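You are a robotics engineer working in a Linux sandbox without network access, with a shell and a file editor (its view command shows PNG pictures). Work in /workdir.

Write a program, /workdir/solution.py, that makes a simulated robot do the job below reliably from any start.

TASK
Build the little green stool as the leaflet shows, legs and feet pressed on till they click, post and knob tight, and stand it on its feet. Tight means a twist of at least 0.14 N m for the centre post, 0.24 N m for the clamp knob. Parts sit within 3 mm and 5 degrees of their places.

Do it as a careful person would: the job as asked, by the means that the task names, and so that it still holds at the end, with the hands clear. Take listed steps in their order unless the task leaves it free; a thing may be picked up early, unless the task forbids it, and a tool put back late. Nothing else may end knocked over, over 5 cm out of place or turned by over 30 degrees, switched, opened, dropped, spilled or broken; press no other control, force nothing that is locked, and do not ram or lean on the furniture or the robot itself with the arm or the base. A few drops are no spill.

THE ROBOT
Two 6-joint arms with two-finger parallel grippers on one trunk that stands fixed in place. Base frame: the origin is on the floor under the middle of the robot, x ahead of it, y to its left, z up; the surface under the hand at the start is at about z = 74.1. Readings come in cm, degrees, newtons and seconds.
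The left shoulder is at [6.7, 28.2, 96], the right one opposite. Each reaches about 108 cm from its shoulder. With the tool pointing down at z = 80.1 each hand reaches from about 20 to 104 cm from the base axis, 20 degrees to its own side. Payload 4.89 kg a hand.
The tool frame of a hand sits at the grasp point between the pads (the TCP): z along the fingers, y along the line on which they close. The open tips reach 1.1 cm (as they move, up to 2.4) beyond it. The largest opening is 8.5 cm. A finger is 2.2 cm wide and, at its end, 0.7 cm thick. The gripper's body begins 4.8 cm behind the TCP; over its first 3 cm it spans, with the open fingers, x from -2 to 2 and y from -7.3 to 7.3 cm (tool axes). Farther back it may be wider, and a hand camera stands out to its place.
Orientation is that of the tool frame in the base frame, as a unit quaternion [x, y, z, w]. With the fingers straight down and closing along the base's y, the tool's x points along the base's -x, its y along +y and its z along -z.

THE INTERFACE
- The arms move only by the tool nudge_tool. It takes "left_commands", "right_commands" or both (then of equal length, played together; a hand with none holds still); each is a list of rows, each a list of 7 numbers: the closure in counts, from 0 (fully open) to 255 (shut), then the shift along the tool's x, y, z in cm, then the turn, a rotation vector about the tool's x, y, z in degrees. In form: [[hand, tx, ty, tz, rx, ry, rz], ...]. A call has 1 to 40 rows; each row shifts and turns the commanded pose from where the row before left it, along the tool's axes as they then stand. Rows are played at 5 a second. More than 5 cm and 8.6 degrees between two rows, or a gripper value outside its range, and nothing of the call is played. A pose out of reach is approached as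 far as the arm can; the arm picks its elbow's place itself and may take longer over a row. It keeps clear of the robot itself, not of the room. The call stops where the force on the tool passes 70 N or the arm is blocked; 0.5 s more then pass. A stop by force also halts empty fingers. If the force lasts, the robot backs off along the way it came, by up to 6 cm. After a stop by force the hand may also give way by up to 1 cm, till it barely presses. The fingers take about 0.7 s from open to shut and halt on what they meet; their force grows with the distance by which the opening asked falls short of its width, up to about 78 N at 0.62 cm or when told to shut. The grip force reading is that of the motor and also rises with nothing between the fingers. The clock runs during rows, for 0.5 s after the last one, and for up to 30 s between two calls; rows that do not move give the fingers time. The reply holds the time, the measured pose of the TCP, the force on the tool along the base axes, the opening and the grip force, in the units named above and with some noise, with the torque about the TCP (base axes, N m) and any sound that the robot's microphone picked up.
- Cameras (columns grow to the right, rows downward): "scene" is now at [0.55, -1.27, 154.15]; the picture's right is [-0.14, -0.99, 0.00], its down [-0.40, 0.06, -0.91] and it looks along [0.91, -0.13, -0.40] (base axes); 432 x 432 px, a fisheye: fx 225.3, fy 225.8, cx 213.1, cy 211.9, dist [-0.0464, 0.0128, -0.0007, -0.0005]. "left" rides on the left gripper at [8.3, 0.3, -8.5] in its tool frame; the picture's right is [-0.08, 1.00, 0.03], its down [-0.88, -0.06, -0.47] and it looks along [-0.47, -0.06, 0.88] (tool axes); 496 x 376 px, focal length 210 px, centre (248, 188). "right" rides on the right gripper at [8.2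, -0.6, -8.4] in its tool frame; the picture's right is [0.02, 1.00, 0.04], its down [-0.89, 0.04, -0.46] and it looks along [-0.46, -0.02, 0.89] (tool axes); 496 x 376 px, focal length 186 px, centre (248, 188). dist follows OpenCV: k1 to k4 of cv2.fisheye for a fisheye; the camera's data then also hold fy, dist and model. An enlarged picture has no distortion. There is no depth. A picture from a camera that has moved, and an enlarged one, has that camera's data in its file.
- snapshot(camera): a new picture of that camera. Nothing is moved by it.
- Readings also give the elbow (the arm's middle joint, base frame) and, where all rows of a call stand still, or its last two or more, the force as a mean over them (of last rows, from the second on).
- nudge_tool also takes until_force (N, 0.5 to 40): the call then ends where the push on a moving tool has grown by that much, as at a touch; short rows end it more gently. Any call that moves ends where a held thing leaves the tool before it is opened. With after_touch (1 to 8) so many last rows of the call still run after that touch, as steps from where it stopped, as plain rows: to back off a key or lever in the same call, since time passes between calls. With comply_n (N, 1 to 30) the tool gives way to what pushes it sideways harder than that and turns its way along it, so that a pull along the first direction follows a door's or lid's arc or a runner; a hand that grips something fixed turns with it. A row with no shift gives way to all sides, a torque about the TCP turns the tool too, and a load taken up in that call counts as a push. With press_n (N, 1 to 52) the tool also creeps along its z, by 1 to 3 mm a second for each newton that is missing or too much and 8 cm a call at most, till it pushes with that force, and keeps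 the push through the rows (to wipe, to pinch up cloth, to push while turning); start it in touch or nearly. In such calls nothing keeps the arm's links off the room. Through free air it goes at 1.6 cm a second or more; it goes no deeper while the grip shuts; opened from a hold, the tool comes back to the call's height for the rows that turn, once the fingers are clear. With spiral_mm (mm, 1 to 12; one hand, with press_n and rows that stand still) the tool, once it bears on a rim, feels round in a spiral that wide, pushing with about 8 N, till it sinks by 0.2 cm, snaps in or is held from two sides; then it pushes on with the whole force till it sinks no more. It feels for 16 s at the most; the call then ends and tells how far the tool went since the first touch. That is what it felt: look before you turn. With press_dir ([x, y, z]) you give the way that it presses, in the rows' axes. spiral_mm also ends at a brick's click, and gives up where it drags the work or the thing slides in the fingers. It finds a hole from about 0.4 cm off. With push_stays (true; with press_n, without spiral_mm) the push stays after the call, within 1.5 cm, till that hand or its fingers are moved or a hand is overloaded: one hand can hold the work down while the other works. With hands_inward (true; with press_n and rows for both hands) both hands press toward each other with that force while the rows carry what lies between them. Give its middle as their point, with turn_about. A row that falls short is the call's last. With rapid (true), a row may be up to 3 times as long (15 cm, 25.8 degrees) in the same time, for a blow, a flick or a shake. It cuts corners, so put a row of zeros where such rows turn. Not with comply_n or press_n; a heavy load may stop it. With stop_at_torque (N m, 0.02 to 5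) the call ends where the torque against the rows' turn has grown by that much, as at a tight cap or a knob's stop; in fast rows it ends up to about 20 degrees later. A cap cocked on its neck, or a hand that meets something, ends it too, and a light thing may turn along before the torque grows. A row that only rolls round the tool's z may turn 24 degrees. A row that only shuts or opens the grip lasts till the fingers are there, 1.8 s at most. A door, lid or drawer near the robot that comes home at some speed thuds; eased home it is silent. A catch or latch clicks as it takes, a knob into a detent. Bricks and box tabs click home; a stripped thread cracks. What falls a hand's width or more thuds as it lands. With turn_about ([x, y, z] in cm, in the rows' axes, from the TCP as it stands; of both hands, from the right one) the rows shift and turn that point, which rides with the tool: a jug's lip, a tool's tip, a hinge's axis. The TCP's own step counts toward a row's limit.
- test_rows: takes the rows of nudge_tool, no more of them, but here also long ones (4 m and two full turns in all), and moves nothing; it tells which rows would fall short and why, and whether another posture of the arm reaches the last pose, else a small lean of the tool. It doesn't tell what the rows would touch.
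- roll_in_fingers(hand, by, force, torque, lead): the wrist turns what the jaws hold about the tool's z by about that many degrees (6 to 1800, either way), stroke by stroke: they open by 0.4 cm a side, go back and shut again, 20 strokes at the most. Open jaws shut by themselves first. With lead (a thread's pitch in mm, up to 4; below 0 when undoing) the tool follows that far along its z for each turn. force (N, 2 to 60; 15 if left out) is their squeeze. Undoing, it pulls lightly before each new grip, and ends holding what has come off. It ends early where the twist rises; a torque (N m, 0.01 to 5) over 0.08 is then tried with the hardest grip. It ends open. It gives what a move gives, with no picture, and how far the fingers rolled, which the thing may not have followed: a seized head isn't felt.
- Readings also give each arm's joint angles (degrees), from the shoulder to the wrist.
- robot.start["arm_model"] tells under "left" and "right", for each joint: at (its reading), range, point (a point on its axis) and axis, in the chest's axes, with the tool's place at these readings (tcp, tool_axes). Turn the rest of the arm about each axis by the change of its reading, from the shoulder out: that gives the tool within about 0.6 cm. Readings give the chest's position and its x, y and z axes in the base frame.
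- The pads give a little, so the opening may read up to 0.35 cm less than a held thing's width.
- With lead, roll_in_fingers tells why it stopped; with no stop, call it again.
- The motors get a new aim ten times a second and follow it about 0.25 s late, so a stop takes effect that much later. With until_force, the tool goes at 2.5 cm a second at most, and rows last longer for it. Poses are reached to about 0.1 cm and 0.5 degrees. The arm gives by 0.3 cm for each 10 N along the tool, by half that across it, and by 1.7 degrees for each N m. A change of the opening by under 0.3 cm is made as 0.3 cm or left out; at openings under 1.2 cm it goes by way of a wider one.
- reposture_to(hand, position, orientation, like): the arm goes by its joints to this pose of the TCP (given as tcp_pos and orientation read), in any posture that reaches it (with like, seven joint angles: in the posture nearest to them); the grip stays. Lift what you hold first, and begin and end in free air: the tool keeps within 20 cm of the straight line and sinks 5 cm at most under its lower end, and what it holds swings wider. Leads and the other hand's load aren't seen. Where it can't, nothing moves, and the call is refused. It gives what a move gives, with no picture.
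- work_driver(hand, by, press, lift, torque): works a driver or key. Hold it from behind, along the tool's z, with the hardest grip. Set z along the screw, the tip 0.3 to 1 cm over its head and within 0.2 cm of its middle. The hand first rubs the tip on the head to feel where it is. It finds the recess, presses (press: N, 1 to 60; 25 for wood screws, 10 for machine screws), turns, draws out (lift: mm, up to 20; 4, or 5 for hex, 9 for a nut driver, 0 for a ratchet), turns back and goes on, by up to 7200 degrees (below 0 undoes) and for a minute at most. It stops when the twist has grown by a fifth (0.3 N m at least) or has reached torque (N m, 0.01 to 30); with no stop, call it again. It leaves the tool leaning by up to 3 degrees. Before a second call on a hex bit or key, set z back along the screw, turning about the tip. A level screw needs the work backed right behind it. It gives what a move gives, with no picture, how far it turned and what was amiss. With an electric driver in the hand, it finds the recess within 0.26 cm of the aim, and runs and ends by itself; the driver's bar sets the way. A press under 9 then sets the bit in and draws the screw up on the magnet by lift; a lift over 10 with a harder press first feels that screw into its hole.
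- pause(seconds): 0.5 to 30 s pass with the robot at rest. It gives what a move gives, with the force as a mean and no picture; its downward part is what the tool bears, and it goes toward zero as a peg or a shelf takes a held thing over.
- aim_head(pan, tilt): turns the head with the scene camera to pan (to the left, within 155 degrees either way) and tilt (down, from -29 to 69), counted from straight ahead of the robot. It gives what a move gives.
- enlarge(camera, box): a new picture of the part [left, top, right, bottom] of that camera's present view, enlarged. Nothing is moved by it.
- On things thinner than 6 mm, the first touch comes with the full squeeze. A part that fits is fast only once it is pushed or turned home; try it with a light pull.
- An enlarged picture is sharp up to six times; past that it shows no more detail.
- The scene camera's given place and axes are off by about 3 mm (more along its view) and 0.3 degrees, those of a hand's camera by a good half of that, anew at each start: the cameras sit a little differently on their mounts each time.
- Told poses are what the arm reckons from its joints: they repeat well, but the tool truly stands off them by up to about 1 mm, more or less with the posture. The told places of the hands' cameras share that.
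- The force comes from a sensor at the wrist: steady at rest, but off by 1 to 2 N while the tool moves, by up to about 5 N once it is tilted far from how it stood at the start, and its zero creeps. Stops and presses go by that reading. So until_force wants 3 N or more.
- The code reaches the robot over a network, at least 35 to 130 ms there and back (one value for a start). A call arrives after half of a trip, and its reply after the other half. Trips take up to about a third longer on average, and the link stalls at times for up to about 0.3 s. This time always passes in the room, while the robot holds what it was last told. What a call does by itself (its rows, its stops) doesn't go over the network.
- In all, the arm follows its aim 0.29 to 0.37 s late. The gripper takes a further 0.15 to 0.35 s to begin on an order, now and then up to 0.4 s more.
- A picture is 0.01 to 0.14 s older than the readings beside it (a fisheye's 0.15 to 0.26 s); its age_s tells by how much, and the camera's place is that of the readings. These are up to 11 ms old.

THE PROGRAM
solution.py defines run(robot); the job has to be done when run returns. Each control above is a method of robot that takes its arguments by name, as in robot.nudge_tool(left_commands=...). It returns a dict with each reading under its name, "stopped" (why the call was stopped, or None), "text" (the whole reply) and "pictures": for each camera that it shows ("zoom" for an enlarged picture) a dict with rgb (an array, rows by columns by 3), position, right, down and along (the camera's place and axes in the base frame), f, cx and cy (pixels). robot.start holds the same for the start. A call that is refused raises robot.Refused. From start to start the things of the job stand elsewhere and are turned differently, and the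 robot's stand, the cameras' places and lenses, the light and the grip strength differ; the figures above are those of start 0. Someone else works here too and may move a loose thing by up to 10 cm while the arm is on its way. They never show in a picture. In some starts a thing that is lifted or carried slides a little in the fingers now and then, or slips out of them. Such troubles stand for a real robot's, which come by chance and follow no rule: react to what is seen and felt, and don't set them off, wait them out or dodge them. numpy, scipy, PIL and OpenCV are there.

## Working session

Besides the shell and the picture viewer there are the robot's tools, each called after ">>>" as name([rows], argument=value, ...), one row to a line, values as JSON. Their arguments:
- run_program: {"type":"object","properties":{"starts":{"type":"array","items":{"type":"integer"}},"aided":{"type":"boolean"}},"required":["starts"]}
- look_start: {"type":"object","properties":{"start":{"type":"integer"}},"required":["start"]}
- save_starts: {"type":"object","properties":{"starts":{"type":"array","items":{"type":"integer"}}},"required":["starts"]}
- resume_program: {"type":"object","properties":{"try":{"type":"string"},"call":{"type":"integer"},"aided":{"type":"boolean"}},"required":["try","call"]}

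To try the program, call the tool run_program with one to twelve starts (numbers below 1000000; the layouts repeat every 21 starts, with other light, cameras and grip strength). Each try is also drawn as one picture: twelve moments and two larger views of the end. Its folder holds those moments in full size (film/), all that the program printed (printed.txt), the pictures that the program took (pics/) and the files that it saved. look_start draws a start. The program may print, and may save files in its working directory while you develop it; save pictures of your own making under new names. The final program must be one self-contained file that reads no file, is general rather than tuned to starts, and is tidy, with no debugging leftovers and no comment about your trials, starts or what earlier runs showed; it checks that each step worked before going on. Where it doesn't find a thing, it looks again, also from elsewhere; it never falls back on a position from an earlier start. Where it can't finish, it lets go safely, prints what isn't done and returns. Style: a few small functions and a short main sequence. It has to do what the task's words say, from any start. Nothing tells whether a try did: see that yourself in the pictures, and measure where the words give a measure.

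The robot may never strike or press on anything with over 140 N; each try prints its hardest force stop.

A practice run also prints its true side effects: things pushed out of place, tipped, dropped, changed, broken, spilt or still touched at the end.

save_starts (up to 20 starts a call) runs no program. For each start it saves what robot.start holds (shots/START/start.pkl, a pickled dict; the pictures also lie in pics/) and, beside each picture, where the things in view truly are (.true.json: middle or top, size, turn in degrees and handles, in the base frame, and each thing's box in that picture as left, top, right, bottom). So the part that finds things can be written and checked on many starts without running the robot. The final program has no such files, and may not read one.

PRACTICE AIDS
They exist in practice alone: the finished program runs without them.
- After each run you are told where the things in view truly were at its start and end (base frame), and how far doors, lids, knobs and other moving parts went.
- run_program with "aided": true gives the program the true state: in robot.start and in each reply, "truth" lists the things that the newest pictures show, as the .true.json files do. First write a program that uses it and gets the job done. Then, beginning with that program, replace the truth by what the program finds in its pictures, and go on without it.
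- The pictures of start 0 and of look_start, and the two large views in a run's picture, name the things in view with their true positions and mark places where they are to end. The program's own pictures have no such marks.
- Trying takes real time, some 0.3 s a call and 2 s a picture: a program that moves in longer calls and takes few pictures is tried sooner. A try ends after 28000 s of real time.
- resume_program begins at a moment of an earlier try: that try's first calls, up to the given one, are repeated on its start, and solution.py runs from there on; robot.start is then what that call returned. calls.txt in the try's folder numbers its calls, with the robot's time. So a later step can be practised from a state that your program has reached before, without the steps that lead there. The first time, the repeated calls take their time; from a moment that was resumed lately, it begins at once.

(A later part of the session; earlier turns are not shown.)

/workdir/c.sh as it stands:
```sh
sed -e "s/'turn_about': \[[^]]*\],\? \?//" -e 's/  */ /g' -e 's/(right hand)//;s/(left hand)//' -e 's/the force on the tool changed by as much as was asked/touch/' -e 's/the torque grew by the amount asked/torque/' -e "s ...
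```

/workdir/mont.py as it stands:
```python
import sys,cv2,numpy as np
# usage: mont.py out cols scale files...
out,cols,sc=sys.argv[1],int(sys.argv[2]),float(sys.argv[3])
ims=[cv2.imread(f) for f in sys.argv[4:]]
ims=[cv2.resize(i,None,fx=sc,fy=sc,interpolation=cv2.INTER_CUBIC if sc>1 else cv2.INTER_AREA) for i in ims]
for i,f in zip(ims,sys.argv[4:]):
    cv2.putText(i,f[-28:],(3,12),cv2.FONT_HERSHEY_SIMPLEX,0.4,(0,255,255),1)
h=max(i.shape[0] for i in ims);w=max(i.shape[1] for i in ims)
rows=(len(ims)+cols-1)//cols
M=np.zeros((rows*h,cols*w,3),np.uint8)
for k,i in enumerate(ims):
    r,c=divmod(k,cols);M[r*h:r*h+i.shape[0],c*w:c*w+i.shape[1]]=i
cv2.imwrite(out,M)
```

```bash
cd /workdir && sed -n '89,126p;230,262p' runs/053_start85/log.txt | sh c.sh 170; ls runs/053_start85/v0[01]*; cd runs/053_start85; python ../../mont.py /tmp/m.png 2 0.85 v006*seen.jpg v007*_load.jpg v0088_load.jpg v0091_seat.jpg v0124_fast.jpg v0151_fast.jpg v0157_load.jpg
```

```text
== pick real 88
GRASP right post [79.16 6.05 76.75] [-0.02 -0. -1. ] w4.3 held [1.98 0. 1.23]
 #56 t102 R8 [80.7, 0.15, 90.68] F[0.4, -0.2, -1.1] Mz-0.01 op6.51/0 q7=10
 #58 t104 R5 [79.31, 6.07, 84.29] F[-0.1, 0.4, -0.1] Mz-0.01 op6.51/0 q7=14
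SEEN post [80.4 6.16 75.16] ax[0.98 0.19 0.01] q0.72 q2 0.84 
GRASP left post [79.04 6.14 76.76] [ 0.04 -0.13 -0.99] w4.3 held [ 1.98 -0. 1.63]
 #60 t109 R16 [48.15, -33.33, 119.76] F[0.0, -0.6, -0.9] Mz-0.01 op6.51/0 q7=-7
 #61 t113 L15 [78.71, 7.19, 84.21] F[-0.8, -0.5, 0.2] Mz0.01 op4.32/0 q7=25
 #62 t114 L3 [78.97, 6.58, 80.38] F[-1.3, 0.2, 0.7] Mz0.03 op4.32/0 q7=25
 #63 t117 {until_force: 5} L10 [78.94, 6.21, 76.79] F[-1.2, 0.2, 1.0] Mz0.04 op4.32/0 q7=26
 #64 t118 L1 [78.94, 6.21, 76.79] F[-1.4, 0.3, 1.0] Mz0.04 op2.83/0 q7=26
 #65 t120 L1 [78.96, 6.2, 76.79] F[-0.5, 0.3, 0.1] Mz0.01 op2.57/1 q7=26
 #66 t121 L1 [78.96, 6.2, 76.81] F[-0.8, 0.6, 1.4] Mz0.01 op2.57/81 q7=26
 #67 t123 L5 [79.01, 6.21, 80.85] F[-0.7, 0.5, -0.7] Mz0.0 op2.57/81 q7=26
LOAD post [80.31 6.25 79.38] ax[ 0.98 0.18 -0.01] q0.76 held [ 1.95 -0.01 1.63] [-1. -0. 0.]
== hand_over real 108
 #70 t125 R3 [47.98, -33.03, 119.98] F[-0.5, 0.4, -0.6] Mz-0.02 op6.51/0 q7=-6
 #71 t128 L13 [88.01, 9.15, 84.09] F[-2.3, 0.7, -0.3] Mz0.21 op2.57/80 q7=-87
 #72 t132 R16 [87.91, -1.38, 92.51] F[2.0, 0.8, 0.6] Mz0.2 op4.32/0 q7=9
LOAD post [88. 7.98 85.62] ax[-0. 0.24 0.97] q0.21 held [ 1.95 -0.01 1.63] [-1. -0. 0.]
 #76 t134 R3 [88.1, 0.95, 90.0] F[1.7, 1.1, -0.4] Mz0.18 op4.32/0 q7=11
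 #77 t137 {until_force: 8} R12 [88.0, 4.84, 86.09] F[2.1, 1.0, 0.0] Mz0.23 op4.32/0 q7=16
 #78 t138 R1 [88.01, 4.83, 86.11] F[2.1, 2.0, 0.4] Mz0.22 op2.83/0 q7=16
 #79 t140 R1 [88.01, 4.84, 86.13] F[2.0, 2.6, 1.8] Mz0.22 op2.59/1 q7=16
 #80 t141 R1 [88.02, 4.85, 86.11] F[1.7, 2.1, 3.4] Mz0.2 op2.59/68 q7=16
 #81 t143 L1 [88.02, 9.2, 84.07] F[-1.9, 0.1, -0.9] Mz0.17 op4.35/0 q7=-88
 #82 t144 L4 [88.01, 13.39, 88.24] F[-2.0, 0.2, -0.5] Mz0.19 op4.35/0 q7=-92
LOAD post [91.01 6.45 84.56] ax[-0.81 -0.42 0.41] q0.24 held [0.21 0.09 6.38] [-0.09 -0. -1. ]
== line_up real 129
== line_up real 256
 #155 t271 R16 [71.86, -10.97, 85.14] F[0.2, 0.1, -1.9] Mz0.01 op2.57/68 q7=-62
LOAD post [72.15 -9.83 80.53] ax[-0.01 0. 1. ] q0.75 held [-0.06 -0.01 8. ] [-0.14 0.01 -0.99]
 #158 t274 R11 [73.12, -10.27, 86.61] F[0.1, 0.9, -1.4] Mz0.03 op2.57/68 q7=-165
PRINT Mishap: the seat is no longer where it was seen.
== free_hands real 265
 #161 t278 R13 [82.71, -24.82, 112.12] F[-0.2, 0.3, -2.8] Mz0.0 op2.57/67 q7=-79
 #164 t281 L13 [77.11, 13.74, 111.99] F[1.3, 1.2, 1.1] Mz0.13 op8.53/0 q7=-70
PRINT Mishap: the seat is not to be seen.
== free_hands real 274
 #167 t285 L13 [48.01, 33.04, 120.11] F[0.1, 0.1, 0.7] Mz-0.02 op8.53/0 q7=-6 R13 [81.98, -30.93, 107.96] F[-0.9, -0.1, -2.5] Mz0.03 op2.57/68 q7=-84
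 #170 t289 L13 [81.55, 17.18, 107.99] F[1.0, 1.1, 1.1] Mz0.09 op8.53/0 q7=-73
PRINT Mishap: the seat is not to be seen.
== free_hands real 282
== set_down real 282
 #173 t293 L13 [48.09, 33.21, 120.0] F[-0.5, -0.2, 0.3] Mz0.01 op8.53/0 q7=-7
 #174 t295 R10 [86.79, -18.8, 85.78] F[-9.7, 9.0, 19.9] Mz0.18 op2.57/68 q7=-76
PRINT Mishap: the right hand did not get to its place.
== free_hands real 288
 #175 t298 L12 [48.1, 32.96, 120.01] F[-0.3, 0.7, 0.7] Mz0.02 op8.53/0 q7=-6 R12 [70.77, -41.44, 111.16] F[0.0, -0.2, -2.7] Mz-0.02 op2.57/67 q7=-92
PRINT Mishap: the right hand did not get to its place.
runs/053_start85/v0029_survey.jpg
runs/053_start85/v0039_survey.jpg
runs/053_start85/v0044_seen.jpg
runs/053_start85/v0059_seen.jpg
runs/053_start85/v0069_load.jpg
runs/053_start85/v0075_load.jpg
runs/053_start85/v0084_load.jpg
runs/053_start85/v0088_load.jpg
runs/053_start85/v0091_seat.jpg
runs/053_start85/v0100_load.jpg
runs/053_start85/v0103_seat.jpg
runs/053_start85/v0112_load.jpg
runs/053_start85/v0115_seat.jpg
runs/053_start85/v0125_fast.jpg
runs/053_start85/v0133_survey.jpg
runs/053_start85/v0135_load.jpg
runs/053_start85/v0139_load.jpg
runs/053_start85/v0142_seat.jpg
runs/053_start85/v0152_fast.jpg
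runs/053_start85/v0157_load.jpg[ WARN:0@0.007] global loadsave.cpp:275 findDecoder imread_('v006*seen.jpg'): can't open/read file: check file path/integrity
[ WARN:0@0.019] global loadsave.cpp:275 findDecoder imread_('v0124_fast.jpg'): can't open/read file: check file path/integrity
[ WARN:0@0.019] global loadsave.cpp:275 findDecoder imread_('v0151_fast.jpg'): can't open/read file: check file path/integrity
Traceback (most recent call last):
  File "/workdir/runs/053_start85/../../mont.py", line 5, in <module>
    ims=[cv2.resize(i,None,fx=sc,fy=sc,interpolation=cv2.INTER_CUBIC if sc>1 else cv2.INTER_AREA) for i in ims]
         ~~~~~~~~~~^^^^^^^^^^^^^^^^^^^^^^^^^^^^^^^^^^^^^^^^^^^^^^^^^^^^^^^^^^^^^^^^^^^^^^^^^^^^^^
cv2.error: OpenCV(4.12.0) /io/opencv/modules/imgproc/src/resize.cpp:4208: error: (-215:Assertion failed) !ssize.empty() in function 'resize'
```

View /tmp/m.png

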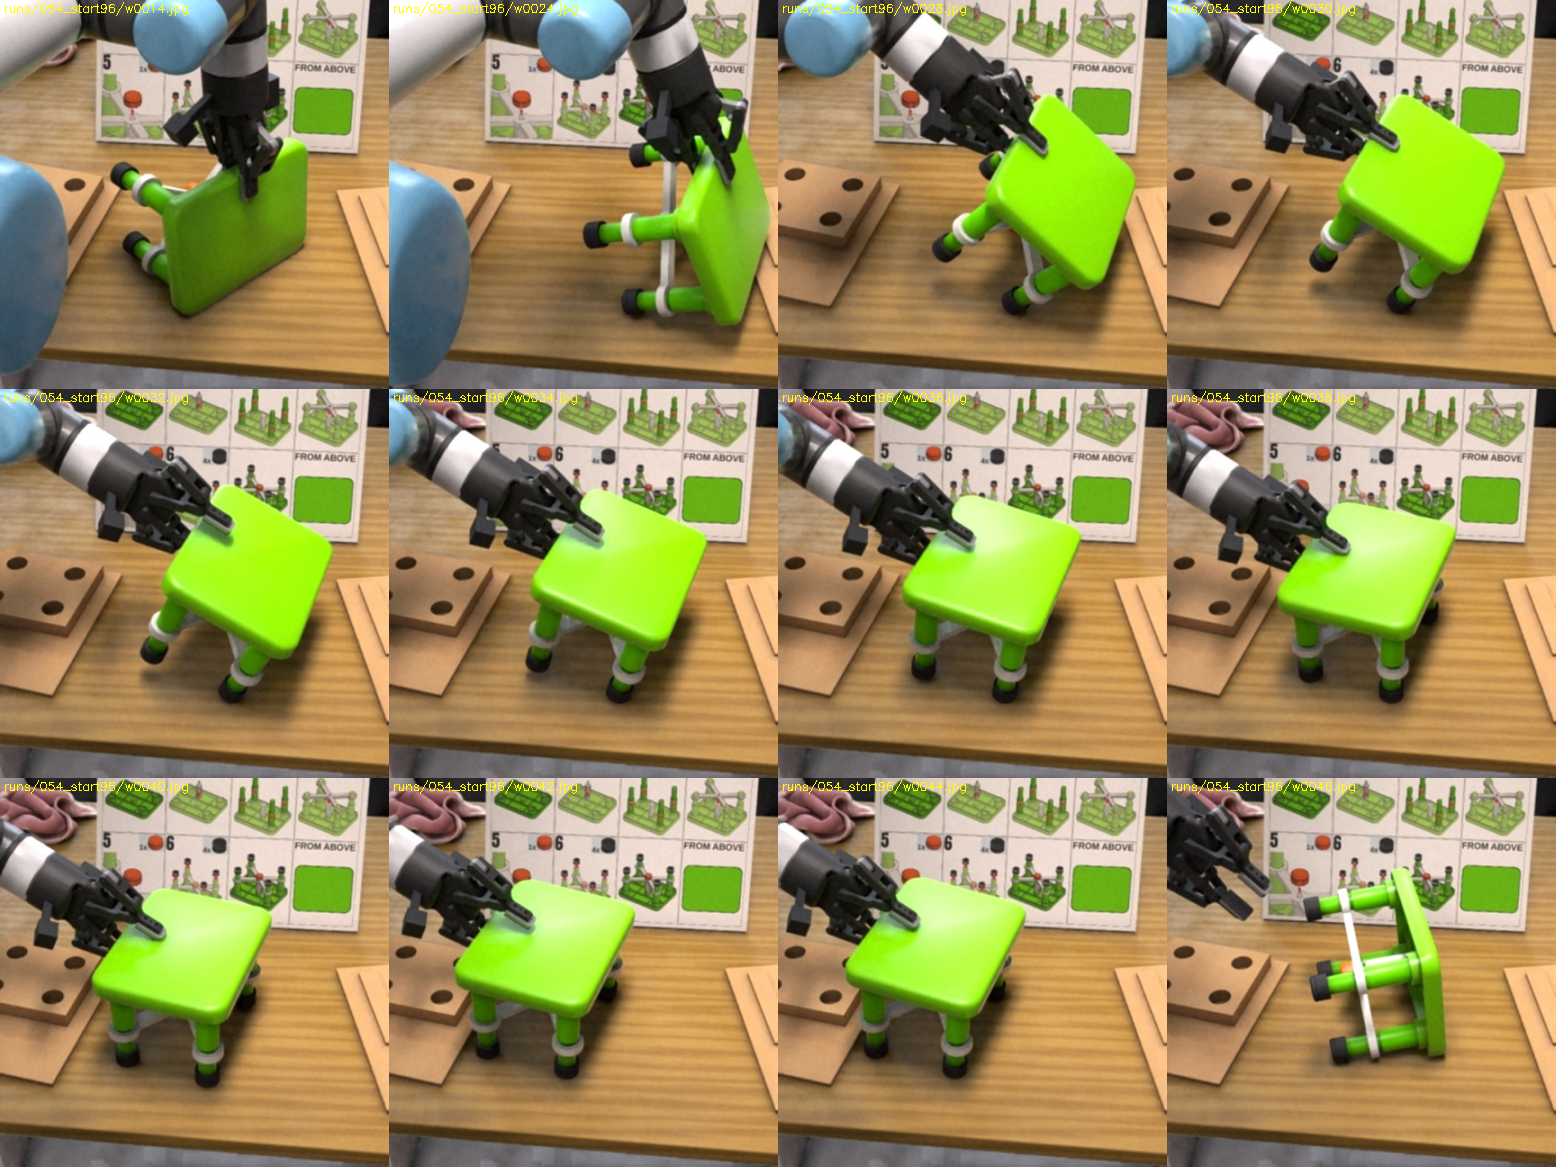

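```bash
cd /workdir/runs/053_start85; python ../../mont.py /tmp/m.png 2 0.8 v0069_load.jpg v0084_load.jpg v0088_load.jpg v0139_load.jpg v0152_fast.jpg v0157_load.jpg; cd /workdir; for d in runs/05[13]_start*; do awk '/== mount post/{n++} /== mount leg/{exit} n>=1' $d/log.txt | grep -B6 -A6 "^HOME" | awk '/^LOAD/{q=$0; sub(/.* q/,"q",q)} /^HOME/{gsub(/[][]/," "); h=$4; printf "\n%s home %s:", q, h} /until_force|spiral|stop_at_torque/{ if(h){s=$0; sub(/.*[LR][0-9]+ \[/,"",s); split(s,a,/[],]+/); printf " %s%.2f", ($0~/spiral/?"S":($0~/torque/?"T":"F")), a[3]-h}} /^FAST/{printf " %s", $2}' | sed "s|^q|$(basename $d) q|" | sh c.sh; done | grep home
```

```text
 home 81.34: F0.94 S0.97
 home 81.41: F0.42 T0.33
 home 82.79: F0.37 T0.26
 home 82.97: F0.36 T0.25
 home 83.12: F0.67 T0.56
 home 81.33: F0.61 T0.51
 home 82.31: F1.13 S0.33 T0.20
 home 82.15: F0.26 T0.17
 home 81.21: F0.49 T0.39
 home 83.18: F1.18 S0.47 T0.35
 home 83.25: F0.30 T0.17
 home 83.: F0.60 T0.47
 home 82.38: F0.55 T0.43
 home 82.55: F0.48 T0.38
 home 81.97: F1.41 S1.40
 home 81.97: F1.42 S1.39
 home 81.98: F1.43 S1.40
 home 82.62: F0.43 T0.34
 home 82.3: F1.44 S0.78
 home 82.29: F1.43 S0.78
 home 82.35: F1.38 S0.71 T0.73
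 home 82.37: F1.34 S0.68 T0.68
 home 83.15: F0.40 T0.29
 home 81.92: F1.36 S0.60 T0.51
 home 81.78: F0.66 T0.56
 home 83.5: F0.43 T0.33
 home 82.25: F0.27 T0.17
 home 81.18: F1.35 S0.25 T0.26
 home 81.25: F0.55 T0.40
 home 81.58: F0.55 T0.45
```

View /tmp/m.png

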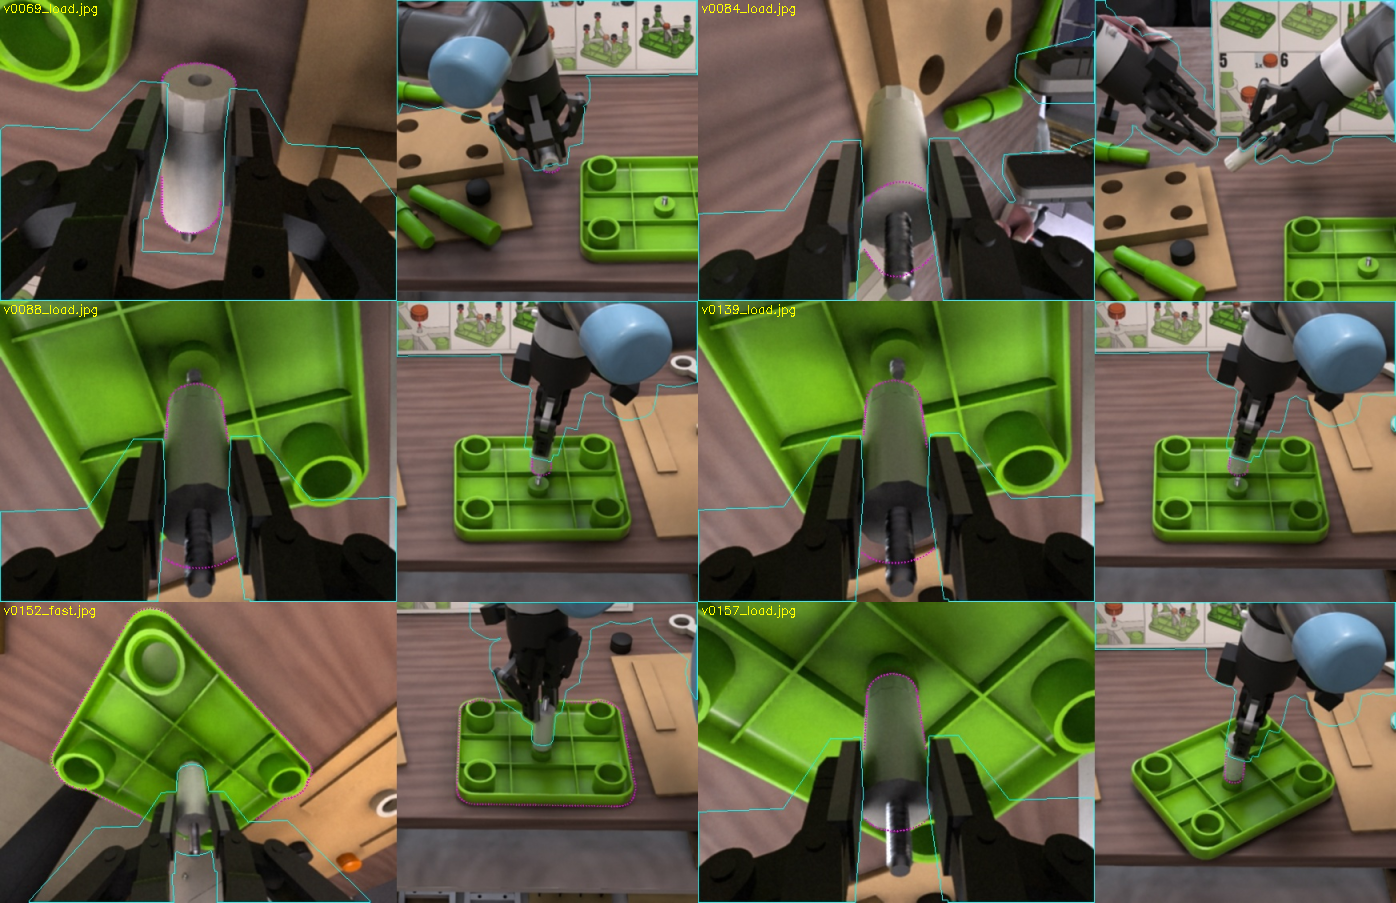

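```bash
cd /workdir && sed -n '1,/^class Part/p;/^def fit/,$p' src/40_vision.py; grep -n "LOAD post\|PRINT\|^HOME\|== \(pick\|hand\|set\|line\|tigh\)" runs/053_start84/log.txt | head -42 | sh c.sh 150
```

```text
# ---------------------------------------------------------------- seeing

def nudged(T, change, about=(0, 0, 0)):
    """The pose, shifted and turned by six numbers in its own axes."""
    R = Rotation.from_rotvec(change[3:6], degrees=True).as_matrix()
    return T @ pose(change[:3] + about - R @ about, R)


def camera_pose(picture):
    return pose(picture['position'], np.stack([picture[k] for k in ('right', 'down', 'along')], axis=1))


class Camera:
    """A camera, and how far it truly sits from its told place."""

    def __init__(self, rig, name, arm=None):
        self.rig, self.name, self.arm, self.error = rig, name, arm, np.zeros(6)
        self.doubt = np.array([0.3, 0.3, 0.5, 0.3, 0.3, 0.3]) * (0.55 if arm else 1)
        self.lens = rig.call('snapshot', camera=name)['pictures'][name]
        self.mount = inverse(self.carrier()) @ camera_pose(self.lens)

    def carrier(self):
        return self.arm.pose if self.arm else np.eye(4)

    def look(self, hidden=(), point=None, radius=None):
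        """A new view, with the arms and these parts hidden: all that the camera sees, or enlarged round a point."""
        if point is None:
            picture = self.rig.call('snapshot', camera=self.name)['pictures'][self.name]
        else:
            picture = self.rig.call('enlarge', camera=self.name, box=self.window(point, radius))['pictures']['zoom']
        view, bodies = View(picture, self), [body for part in hidden for body in part.bodies()]
        for arm in self.rig.arms:
            hand = [placed(arm.pose, body) for body in fingers(arm.reading('opening'))]
            if arm is self.arm:
                view.hide(hand)
            else:
                bodies += hand + [ball[:3] + ball[3] * BALL for ball in arm.balls(arm.pose, OPEN) if ball[3] > 2]
        view.hide([body for body in bodies if placed(inverse(view.told), body)[:, 2].min() > 2])
        return view

    def window(self, point, radius):
        lens, size = self.lens, np.array(self.lens['rgb'].shape[1::-1])
        ray = placed(inverse(self.carrier() @ self.mount), point)
        depth = max(ray[2], 1)
        if lens.get('model') == 'fisheye':
            depth = np.linalg.norm(ray) * np.sinc(angle(ray, Z) / 180)
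        half = size / 2 * np.clip(2 * radius * lens['f'] / depth / size.min(), 0.2, 1)
        middle = np.clip(lens['f'] * ray[:2] / depth + (lens['cx'], lens['cy']), half, size - half)
        return [int(round(v)) for v in (*(middle - half), *(middle + half))]


class View:
    """A picture, with a mask of what in it is not hidden. If it is lenient, mere shading counts as an edge."""

    lenient = False

    def __init__(self, picture, camera):
        self.camera, self.told = camera, camera_pose(picture)
        self.focal, self.centre = picture['f'], np.array([picture['cx'], picture['cy']]) - 0.5
        self.rgb = cv2.GaussianBlur(np.asarray(picture['rgb'], 'f4'), (0, 0), 0.8)
        self.clear = np.ones(self.rgb.shape[:2], 'f4')

    def project(self, points, error=None):
        T = nudged(self.told, self.camera.error if error is None else error)
        rays = (points - T[:3, 3]) @ T[:3, :3]
        return self.centre + self.focal * rays[..., :2] / np.maximum(rays[..., 2:], 0.5)

    def sample(self, image, pixels):
        return cv2.remap(image, pixels.astype('f4'), None, cv2.INTER_LINEAR)

    def cover(self, bodies):
        mask = np.zeros(self.clear.shape, 'f4')
        for body in bodies:
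            cv2.fillConvexPoly(mask, cv2.convexHull(np.int32(8 * self.project(body))), 1, shift=3)
        return mask

    def hide(self, bodies):
        self.clear = self.clear * (1 - cv2.dilate(self.cover(bodies), np.ones((5, 5))))

    def outline(self, bodies, clear):
        """Points on the bodies' common outline that the view shows, and its normals there."""
        points, normals = [], []
        for body in bodies:
            pixels = self.project(body)
            ring = cv2.convexHull(pixels.astype('f4'), returnPoints=False)[:, 0]
            ring = np.append(ring, ring[0])
            sides = np.diff(pixels[ring], axis=0)
            along = np.append(0, np.cumsum(np.linalg.norm(sides, axis=1)))
            at = np.linspace(0, along[-1], int(np.clip(along[-1] / 4, 12, 240)), endpoint=False)
            points.append(np.stack([np.interp(at, along, c) for c in body[ring].T], axis=1))
            normals.append(unit(sides[np.searchsorted(along, at, 'right') - 1])[:, ::-1] * (1, -1))
        points, normals = np.vstack(points), np.vstack(normals)
        near = self.project(points)[:, None] + normals[:, None] * np.array([[3], [-3]])
        shown = (self.sample(self.cover(bodies), near)[:, 0] < 0.1) & (self.sample(clear, near).min(1) > 0.9)
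        return points[shown], normals[shown]

    def edges(self, part, reach):
        """Seeks the outline within reach: its points and normals, the edges found, and their weights."""
        clear = self.clear * (1 - self.cover(part.trim()))
        points, normals = self.outline(part.bodies(), clear)
        if not len(points):
            return points, normals, normals, np.zeros(0)
        pixels, each = self.project(points), np.arange(len(points))
        span = int(np.clip(reach * self.focal / np.linalg.norm(points.mean(0) - self.told[:3, 3]), 3, 60))
        steps = np.arange(-span - 3, span + 4)
        line = pixels[:, None] + normals[:, None] * steps[:, None]
        rgb, clear = self.sample(self.rgb, line), self.sample(clear, line) > 0.99
        colour = np.log(rgb + 8)
        jump = (colour[:, :-6] + colour[:, 1:-5] - colour[:, 5:-1] - colour[:, 6:]) / 2
        tint = unit(jump) if self.lenient else np.broadcast_to(TINT[part.kind], jump.shape)
        drop = (jump * tint).sum(2) * clear[:, :-6] * clear[:, 6:]
        lengths = np.linalg.norm(rgb[:, 2:] - rgb[:, :-2], axis=2)[:, 2:-2]
        best = (lengths ** 0.3 * np.clip(drop, 0, 1.5) * np.exp(-0.5 * (steps[3:-3] / span) ** 2)).argmax(1)
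        near = rgb[each[:, None], best[:, None] + np.arange(7)]
        level = (near * tint[each, best, None] / (near[:, -1:] + 8)).sum(2)
        falls = np.maximum(-np.diff(level, axis=1), 1e-6) ** 2
        offset = steps[best + 3] + falls @ np.arange(-2.5, 3) / falls.sum(1)
        return points, normals, pixels + normals * offset[:, None], np.clip(4 * drop[each, best] - 0.8, 0, 1)


class Part:
def fit(part, views, doubt, reach=1.0, calibrate=False):
    """The part, moved till its outline lies on the views' edges.

    doubt tells how far off its shifts and turns may be, in its own axes. With calibrate,
    the part's size and the cameras' errors are found too.
    """
    cameras = list({view.camera: None for view in views}) if calibrate else []
    doubt = np.concatenate([doubt, [0.03 * calibrate]] + [camera.doubt for camera in cameras])
    state = np.concatenate([np.zeros(7)] + [camera.error / camera.doubt for camera in cameras])
    free = np.eye(len(state))[doubt > 0]

    def misses(state):
        change = state * doubt
        guess, errors = part.changed(change), dict(zip(cameras, change[7:].reshape(-1, 6)))
        return np.concatenate([
            ((view.project(guess.point(local), errors.get(view.camera)) - found) * normals).sum(1) / blur
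            for view, local, normals, found, blur in matches])

    for span in np.geomspace(reach, 0.2, 6):
        guess, matches, weights = part.changed(state * doubt), [], []
        for view in views:
            points, normals, found, weight = view.edges(guess, span)
            blur = 0.6 + 0.04 * view.focal / np.linalg.norm(guess.middle - view.told[:3, 3])
            matches.append((view, placed(inverse(guess.pose), points) / guess.scale, normals, found, blur))
            weights.extend(weight)
        for _ in range(2):
            miss = misses(state)
            trust = 0.3 * np.array(weights) / (1 + (miss * 0.15 / span) ** 2) ** 2
            J = np.stack([misses(state + 1e-3 * step) - miss for step in free]) / 1e-3
            state = state - np.linalg.solve(J * trust @ J.T + np.eye(len(J)), J * trust @ miss + free @ state) @ free
        for camera, error in zip(cameras, (state * doubt)[7:].reshape(-1, 6)):
            camera.error = error
    result = part.changed(state * doubt)
    result.quality = np.sum(weights * np.exp(-(misses(state) / 1.5) ** 2)) / max(len(weights), 30)
    return result

68:== pick real 56
85:== set_down real 71
90:== pick real 78
105:PRINT Mishap: the left hand missed the post.
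129:== pick real 103
147:LOAD post [70.03 18.17 80.4 ] ax[ 0.19 -0.98 -0.05] q0.84 held [1.34 0.02 0.85] [-1. 0.01 0.04]
148:== hand_over real 125
154:LOAD post [80.91 14.02 96.46] ax[0.01 0.2 0.98] q0.23 held [1.34 0.02 0.85] [-1. 0.01 0.04]
164:LOAD post [80.64 12.57 94.95] ax[-0.03 -0.72 0.69] q0.75 held [ 0.31 -0.1 5.94] [ 0.03 0.01 -1. ]
165:== line_up real 145
170:LOAD post [72.94 -8.79 82.03] ax[0.01 0.03 1. ] q0.73 held [ 0.29 -0.09 5.91] [ 0.03 0.01 -1. ]
177:HOME [72.43 -9.04 81.97]
182:== line_up real 179
186:LOAD post [72.85 -8.83 82.01] ax[0.01 0.03 1. ] q0.76 held [ 0.3 -0.08 5.92] [ 0.02 0. -1. ]
193:HOME [73.26 -8.34 81.97]
198:== line_up real 209
202:LOAD post [73.63 -8.18 81.94] ax[-0. 0.03 1. ] q0.80 held [ 0.3 -0.08 5.94] [ 0.02 0. -1. ]
209:HOME [74.08 -7.56 81.98]
214:PRINT Mishap: the post did not go on.
217:PRINT Mishap: the post slipped out of the right hand.
256:== pick real 275
267:LOAD post [70.26 -8.26 87.47] ax[-0.98 -0.04 0.21] q0.53 held [-1.99 -0.02 1.4 ] [ 1. -0. -0.01]
268:== hand_over real 287
274:LOAD post [82.04 14.81 94.93] ax[0. 0.71 0.71] q0.72 held [-2.01 -0.03 1.32] [ 1. -0. -0.01]
284:LOAD post [81.87 14.86 95.04] ax[-0. 0.71 0.71] q0.63 held [ 0.26 -0.06 6.44] [-0. 0. -1.]
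285:== line_up real 305
290:LOAD post [75.57 -7.69 82.08] ax[0. 0.01 1. ] q0.49 held [ 0.17 -0.06 6.55] [ 0.01 0. -1. ]
297:HOME [75.37 -7.44 82.62]
309:== tighten post real 338
339:== pick real 391
355:== set_down real 405
360:== pick real 413
379:== line_up real 429
389:HOME [79.12 -0.55 86.95]
397:== pick real 449
415:== hand_over real 462
432:== line_up real 481
443:HOME [ 79.21 -17.64 86.59]
451:== pick real 505
470:== hand_over real 521
487:== line_up real 539
498:HOME [ 67.13 -17.74 86.69]
```

```bash
cd /workdir; sed -n '165,217p' runs/053_start84/log.txt | sh c.sh 250 | grep -v "^LOAD\|R2 \|R4 "; cd runs/053_start84; ls v00[89]* v01[012]* | tr '\n' ' '; python ../../mont.py /tmp/m.png 2 0.85 $(ls v0*_load.jpg | sed -n '2,4p') $(ls v0*_seat.jpg | sed -n '1p')
```

```text
== line_up real 145
 #104 t172 L14 [48.01, 32.89, 120.06] F[0.1, -0.1, -0.1] Mz0.01 op4.3/0 q7=-6
 #105 t175 R13 [72.99, -8.5, 84.8] F[-0.7, 0.2, 0.2] Mz0.0 op2.59/37 q7=-59
 #108 t178 R9 [72.48, -9.06, 84.77] F[0.2, 0.4, 0.1] Mz-0.01 op2.59/36 q7=-164
SEAT seat [72.89 -8.98 75.99] ax[ 0. -0. 1.] q0.80
HOME [72.43 -9.04 81.97]
 #113 t182 {until_force: 5} R10 [72.46, -9.03, 83.38] F[-0.7, -0.4, 1.0] Mz0.02 op2.59/36 q7=-164 stopped in row 5 : touch
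 #114 t199 {press_n: 12, spiral_mm: 6} R8 [72.63, -8.4, 83.37] F[-2.3, -1.2, 9.0] Mz0.0 op2.55/36 q7=-164 the right tool went since the first touch: [0.17, 0.63, -0.01]
== line_up real 179
 #117 t204 R9 [72.91, -8.48, 84.73] F[-0.9, -0.3, -0.3] Mz0.02 op2.55/36 q7=-59
 #120 t206 R9 [72.46, -9.11, 84.77] F[-0.3, -0.4, 0.7] Mz0.0 op2.55/36 q7=-164
SEAT seat [73.7 -8.29 75.98] ax[ 0. -0. 1.] q0.82
HOME [73.26 -8.34 81.97]
 #125 t210 {until_force: 5} R10 [73.25, -8.35, 83.39] F[-0.3, -0.2, 0.9] Mz0.01 op2.55/36 q7=-164 stopped in row 5 : touch
 #126 t227 {press_n: 12, spiral_mm: 6} R8 [73.45, -7.7, 83.36] F[-2.4, 0.2, 8.3] Mz0.0 op2.55/37 q7=-163 the right tool went since the first touch: [0.18, 0.64, -0.01]
== line_up real 209
 #129 t232 R8 [73.59, -7.88, 84.69] F[-0.2, -0.2, 0.0] Mz0.01 op2.55/36 q7=-74
 #132 t234 R8 [73.31, -8.35, 84.68] F[-0.1, 0.4, 0.3] Mz0.0 op2.55/36 q7=-164
SEAT seat [74.49 -7.51 75.98] ax[ 0. -0. 1.] q0.83
HOME [74.08 -7.56 81.98]
 #137 t238 {until_force: 5} R10 [74.13, -7.52, 83.41] F[-0.4, -0.4, 0.6] Mz0.0 op2.55/36 q7=-163 stopped in row 6 : touch
 #138 t256 {press_n: 12, spiral_mm: 6} R8 [74.69, -7.67, 83.38] F[-1.2, 1.6, 7.1] Mz0.01 op2.55/36 q7=-164 the right tool went since the first touch: [0.58, -0.16, 0.0]
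PRINT Mishap: the post did not go on.
== free_hands real 239
 #141 FAILED [48.0, 32.9, 120.05] 4.3 0.0 [74.69, -7.83, 87.26] 0.32 1.7
PRINT Mishap: the post slipped out of the right hand.
v0080_seen.jpg v0089_load.jpg v0094_load.jpg v0103_load.jpg v0107_load.jpg v0110_seat.jpg v0119_load.jpg v0122_seat.jpg 
```

View /tmp/m.png

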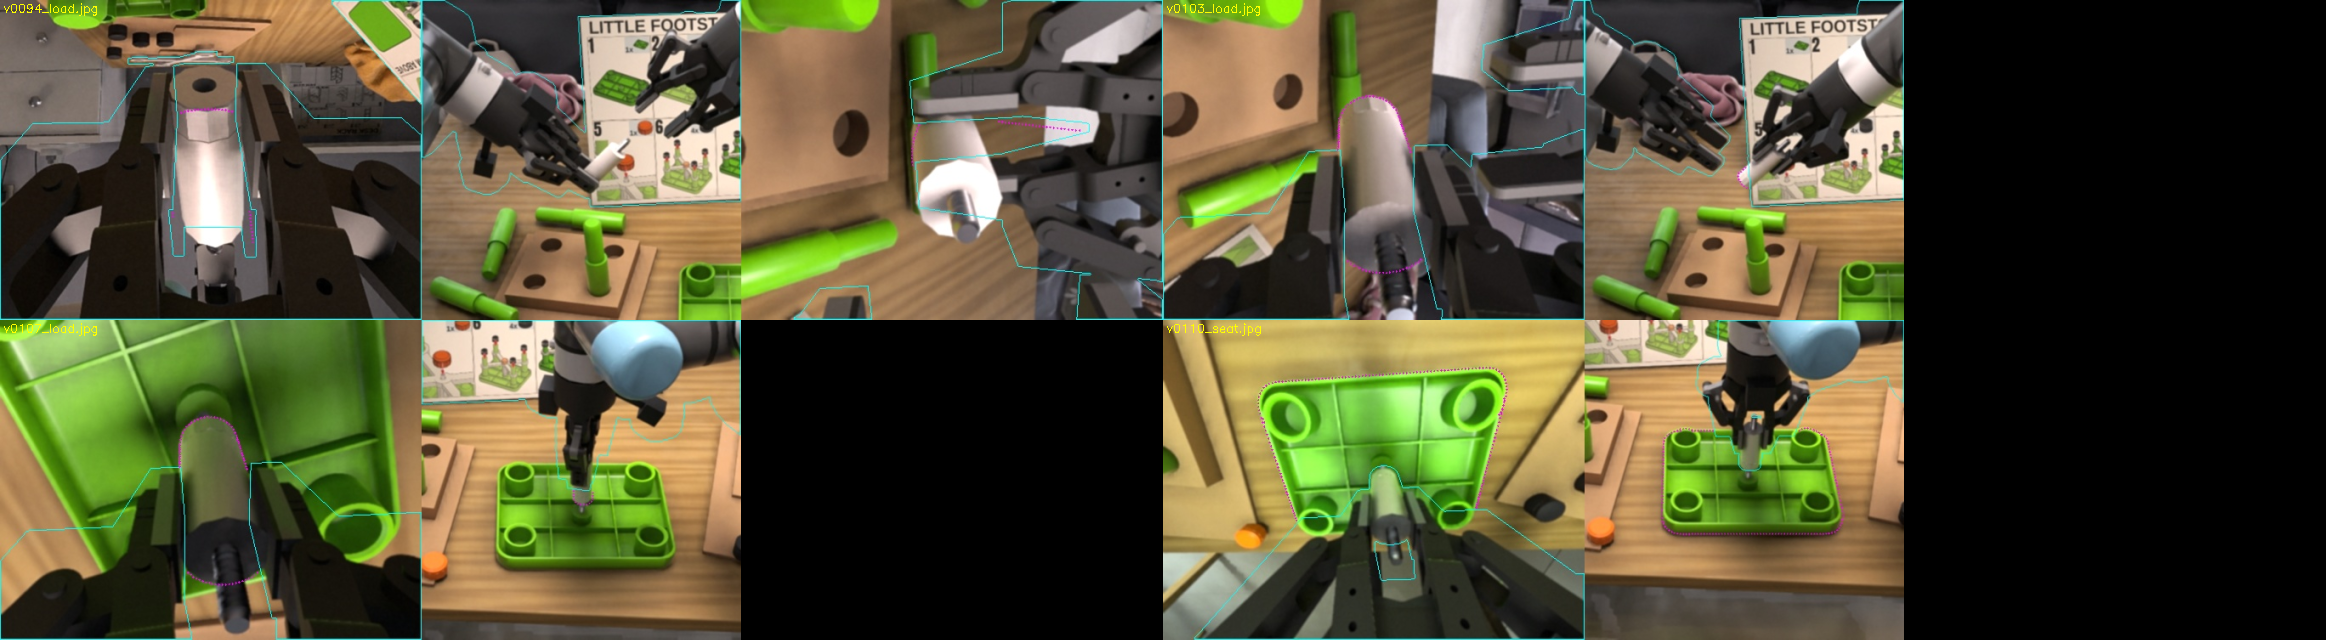

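```bash
cd /workdir; awk '/== mount post/{n++} n>=1' runs/053_start87/log.txt | sh c.sh 170 | grep -v "^ foot\|^ leg\|^ knob\|^ brace" | head -48 | grep -v "op8.5.*op8.5\|R1[0-9] .*op8.5"; ls runs/053_start87/*.pkl | head -5;  ls runs/053_start87/v00*; awk '/== mount brace/{n++} n>=1' runs/053_start91/log.txt | sh c.sh 170 | grep -v "^ foot\|^ knob\|^ #.*op[4-8]" | head -48
```

```text
== mount post real 61
GRASP right seat [ 76.93 -10.91 78.41] [ 0. 0. -1.] w5.8 held [-10.42 0. 4.72]
== pick real 61
GRASP left post [78.45 0.46 76.42] [-0.09 -0.09 -0.99] w4.3 held [ 1.98 -0. 1.23]
 #40 t79 L9 [75.46, 5.98, 91.0] F[0.4, -0.4, -0.3] Mz-0.02 op6.53/0 q7=-121
 #42 t81 L7 [79.16, 1.04, 83.86] F[1.4, -0.6, -0.5] Mz-0.02 op6.53/0 q7=-118
SEEN post [77.39 -0.5 74.92] ax[-0.7 -0.72 0. ] q0.80 q2 0.94 
GRASP left post [78.31 0.45 76.15] [-0. -0. -1.] w4.3 held [ 1.98 -0. 1.24]
 #44 t85 L2 [78.31, 0.45, 83.73] F[0.3, -0.7, -0.1] Mz0.0 op4.32/0 q7=-114
 #45 t86 L3 [78.3, 0.46, 79.79] F[0.4, -0.1, -0.1] Mz0.0 op4.32/0 q7=-114
 #46 t89 {until_force: 5} L10 [78.34, 0.43, 76.21] F[0.7, -0.5, 0.0] Mz0.01 op4.32/0 q7=-114
 #47 t90 L1 [78.34, 0.44, 76.21] F[0.6, 0.0, -0.1] Mz0.0 op2.84/0 q7=-114
 #48 t92 L1 [78.34, 0.44, 76.21] F[0.7, 0.1, -0.2] Mz0.01 op2.57/0 q7=-114
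 #49 t94 L1 [78.34, 0.44, 76.22] F[0.6, -0.1, 0.1] Mz0.02 op2.57/36 q7=-114
 #50 t95 L5 [78.33, 0.44, 80.2] F[0.4, -0.1, -1.3] Mz-0.02 op2.57/36 q7=-114
LOAD post [77.54 -0.33 79.18] ax[-0.7 -0.71 -0.08] q0.79 held [ 1.98 -0.01 1.31] [-1. -0. 0.01]
== hand_over real 83
 #53 FAILED [80.04, 2.9, 90.72] 0.0 32.0 [48.03, -32.91, 119.99] 8.52 0.0
PRINT Mishap: the post slipped out of the left hand.
== free_hands real 84
 #54 t99 L1 [80.03, 2.88, 90.73] F[0.6, -1.5, -1.2] Mz-0.04 op1.8/0 q7=-110
 #55 t100 L4 [80.33, 3.82, 96.64] F[1.6, -0.7, -1.4] Mz-0.06 op1.8/0 q7=-110
 #56 t105 L17 [47.92, 33.02, 119.97] F[0.1, -1.1, -0.7] Mz-0.02 op1.8/0 q7=-6
SURVEY table 73.69 scale 1.002 
 seat [ 87.3 -12.35 75.52] ax[0. 0. 1.] q0.81 
 post [79.77 -0.66 75.64] ax[-0.84 -0.5 0.22] q0.55 
 #63 t119 L17 [74.67, -12.03, 95.52] F[0.1, 0.4, -0.6] Mz0.0 op8.52/0 q7=99
 #65 t122 L11 [80.26, -4.57, 95.48] F[0.3, -0.7, -0.3] Mz-0.01 op8.52/0 q7=-47
 #67 t126 L16 [48.06, 32.97, 120.12] F[0.8, -0.9, -0.4] Mz-0.02 op8.52/0 q7=-6
STRAY post [105.92 -29.6 74.93] ax[-0.1 -0.99 0.01] q0.53
== mount post real 120
== pick real 120
PRINT Mishap: there is no way to take a post.
== free_hands real 120
SURVEY table 73.69 scale 1.002 
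 seat [ 87.29 -12.32 75.52] ax[0. 0. 1.] q0.82 
 post [79.8 -0.63 75.62] ax[-0.84 -0.51 0.21] q0.57 
 #82 t159 L15 [74.81, -12.02, 95.47] F[-0.1, -0.2, -0.1] Mz-0.01 op8.52/0 q7=99
 #84 t162 L11 [80.18, -4.51, 95.5] F[-0.1, -0.4, -0.8] Mz-0.01 op8.52/0 q7=-47
runs/053_start87/lost0075.pkl
runs/053_start87/lost0094.pkl
runs/053_start87/lost0113.pkl
runs/053_start87/lost0133.pkl
runs/053_start87/lost0152.pkl
runs/053_start87/v0028_survey.jpg
runs/053_start87/v0038_survey.jpg
runs/053_start87/v0043_seen.jpg
runs/053_start87/v0052_load.jpg
runs/053_start87/v0061_survey.jpg
runs/053_start87/v0075_stray.jpg
runs/053_start87/v0080_survey.jpg
runs/053_start87/v0094_stray.jpg
runs/053_start87/v0099_survey.jpg
== mount brace real 445
== pick real 445
GRASP right brace [ 90.4 -55.56 78.07] [-0.03 0.05 -1. ] w5.7 held [-10.04 0. 2.82]
SEEN brace [ 99.49 -50.79 75.66] ax[ 0.07 -0.03 1. ] q0.83 q2 0.79 
GRASP right brace [ 90.58 -55.49 77.92] [-0.03 0.05 -1. ] w5.7 held [-10.05 0. 2.82]
 #290 t510 R1 [90.57, -55.39, 77.86] F[-0.1, -0.2, 1.1] Mz0.02 op3.91/7 q7=-46
 #291 t512 R1 [90.57, -55.39, 77.87] F[0.2, -0.8, 0.9] Mz0.0 op3.91/69 q7=-46
 #292 FAILED [47.96, 33.07, 119.85] 4.75 0.1 [90.56, -55.39, 81.87] 2.89 0.1
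PRINT Mishap: the brace slipped out of the right hand.
== free_hands real 460
SURVEY table 74.04 scale 0.970 
 seat [ 77.02 -14.75 75.76] ax[0. 0. 1.] q0.73 
 brace [ 99.29 -50.94 75.82] ax[ 0.07 -0.03 1. ] q0.49 
== mount brace real 472
== pick real 472
GRASP right brace [ 90.24 -55.35 78.08] [-0.02 0.05 -1. ] w5.7 held [-10.04 0. 2.82]
SEEN brace [ 99.44 -50.85 75.68] ax[ 0.06 -0.03 1. ] q0.83 q2 0.79 
GRASP right brace [ 90.4 -55.29 77.94] [-0.02 0.05 -1. ] w5.7 held [-10.05 0. 2.82]
 #310 t543 R1 [90.47, -55.39, 77.88] F[0.4, -1.1, 0.8] Mz0.0 op3.91/20 q7=-44
 #311 t545 R1 [90.47, -55.4, 77.89] F[0.0, -0.7, 1.5] Mz0.06 op3.91/72 q7=-44
 #312 t546 R5 [90.43, -55.35, 81.87] F[0.3, -0.5, -0.7] Mz-0.01 op3.91/72 q7=-44
LOAD brace [ 99.35 -50.9 79.85] ax[ 0.08 -0.03 1. ] q0.69 held [-9.97 0.11 2.61] [-0.05 0. -1. ]
== set_down real 489
 #315 t551 R18 [90.97, -29.84, 78.57] F[-0.6, -0.5, -0.4] Mz-0.01 op3.91/72 q7=-62
 #316 t555 {until_force: 4} R17 [90.99, -29.81, 76.38] F[0.9, -0.3, 1.0] Mz0.01 op3.91/71 q7=-62 stopped in row 15 : touch
== pick real 499
GRASP right brace [ 91. -29.81 76.76] [ 0. -0. -1.] w5.7 held [-10.09 0. 2.47]
SEEN brace [ 95.93 -20.97 74.49] ax[0.01 0. 1. ] q0.86 q2 0.81 
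GRASP right brace [ 91.02 -29.79 76.44] [-0. 0. -1.] w5.7 held [-10.09 0. 2.51]
 #327 t572 R1 [91.02, -29.71, 76.44] F[1.0, -0.7, 1.0] Mz0.01 op3.91/20 q7=-61
 #328 t573 R1 [91.02, -29.7, 76.45] F[0.1, -0.7, 0.4] Mz-0.02 op3.91/71 q7=-61
 #329 t575 R5 [90.99, -29.74, 80.42] F[-0.2, -0.6, -0.4] Mz0.0 op3.91/71 q7=-61
LOAD brace [ 95.75 -21.04 78.77] ax[-0.04 -0.05 1. ] q0.54 held [-10.02 0.09 2.18] [ 0.01 -0.01 -1. ]
== set_down real 513
 #332 t576 R2 [91.11, -29.73, 78.87] F[0.3, -0.7, 0.0] Mz0.01 op3.91/72 q7=-61
 #333 t580 {until_force: 4} R17 [91.15, -29.77, 76.48] F[0.5, -1.3, 1.3] Mz-0.02 op3.91/71 q7=-61 stopped in row 15 : touch
== pick real 519
GRASP right brace [ 91.17 -29.89 76.59] [-0.01 0. -1. ] w5.7 held [-10.09 0. 2.39]
SEEN brace [ 96.13 -21.01 74.54] ax[0.01 0.01 1. ] q0.86 q2 0.81 
GRASP right brace [ 91.14 -29.78 76.51] [-0. 0. -1.] w5.7 held [-10.08 0. 2.53]
 #344 t597 R1 [91.11, -29.74, 76.53] F[-0.5, -1.2, 0.4] Mz0.03 op3.91/20 q7=-61
 #345 t598 R1 [91.11, -29.74, 76.54] F[0.3, -0.4, 1.7] Mz0.01 op3.91/71 q7=-61
 #346 t600 R5 [91.1, -29.77, 80.5] F[-0.3, -0.4, -0.6] Mz0.0 op3.91/71 q7=-61
LOAD brace [ 95.95 -21.11 78.77] ax[-0.04 -0.06 1. ] q0.51 held [-10. 0.02 2.33] [-0.01 -0.01 -1. ]
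== set_down real 533
 #349 t602 R2 [91.02, -29.68, 78.82] F[0.1, -0.6, -0.9] Mz0.01 op3.91/71 q7=-61
 #350 t605 {until_force: 4} R17 [91.0, -29.63, 76.58] F[0.3, -0.9, 0.3] Mz0.01 op3.91/71 q7=-60 stopped in row 14 : touch
== pick real 539
```

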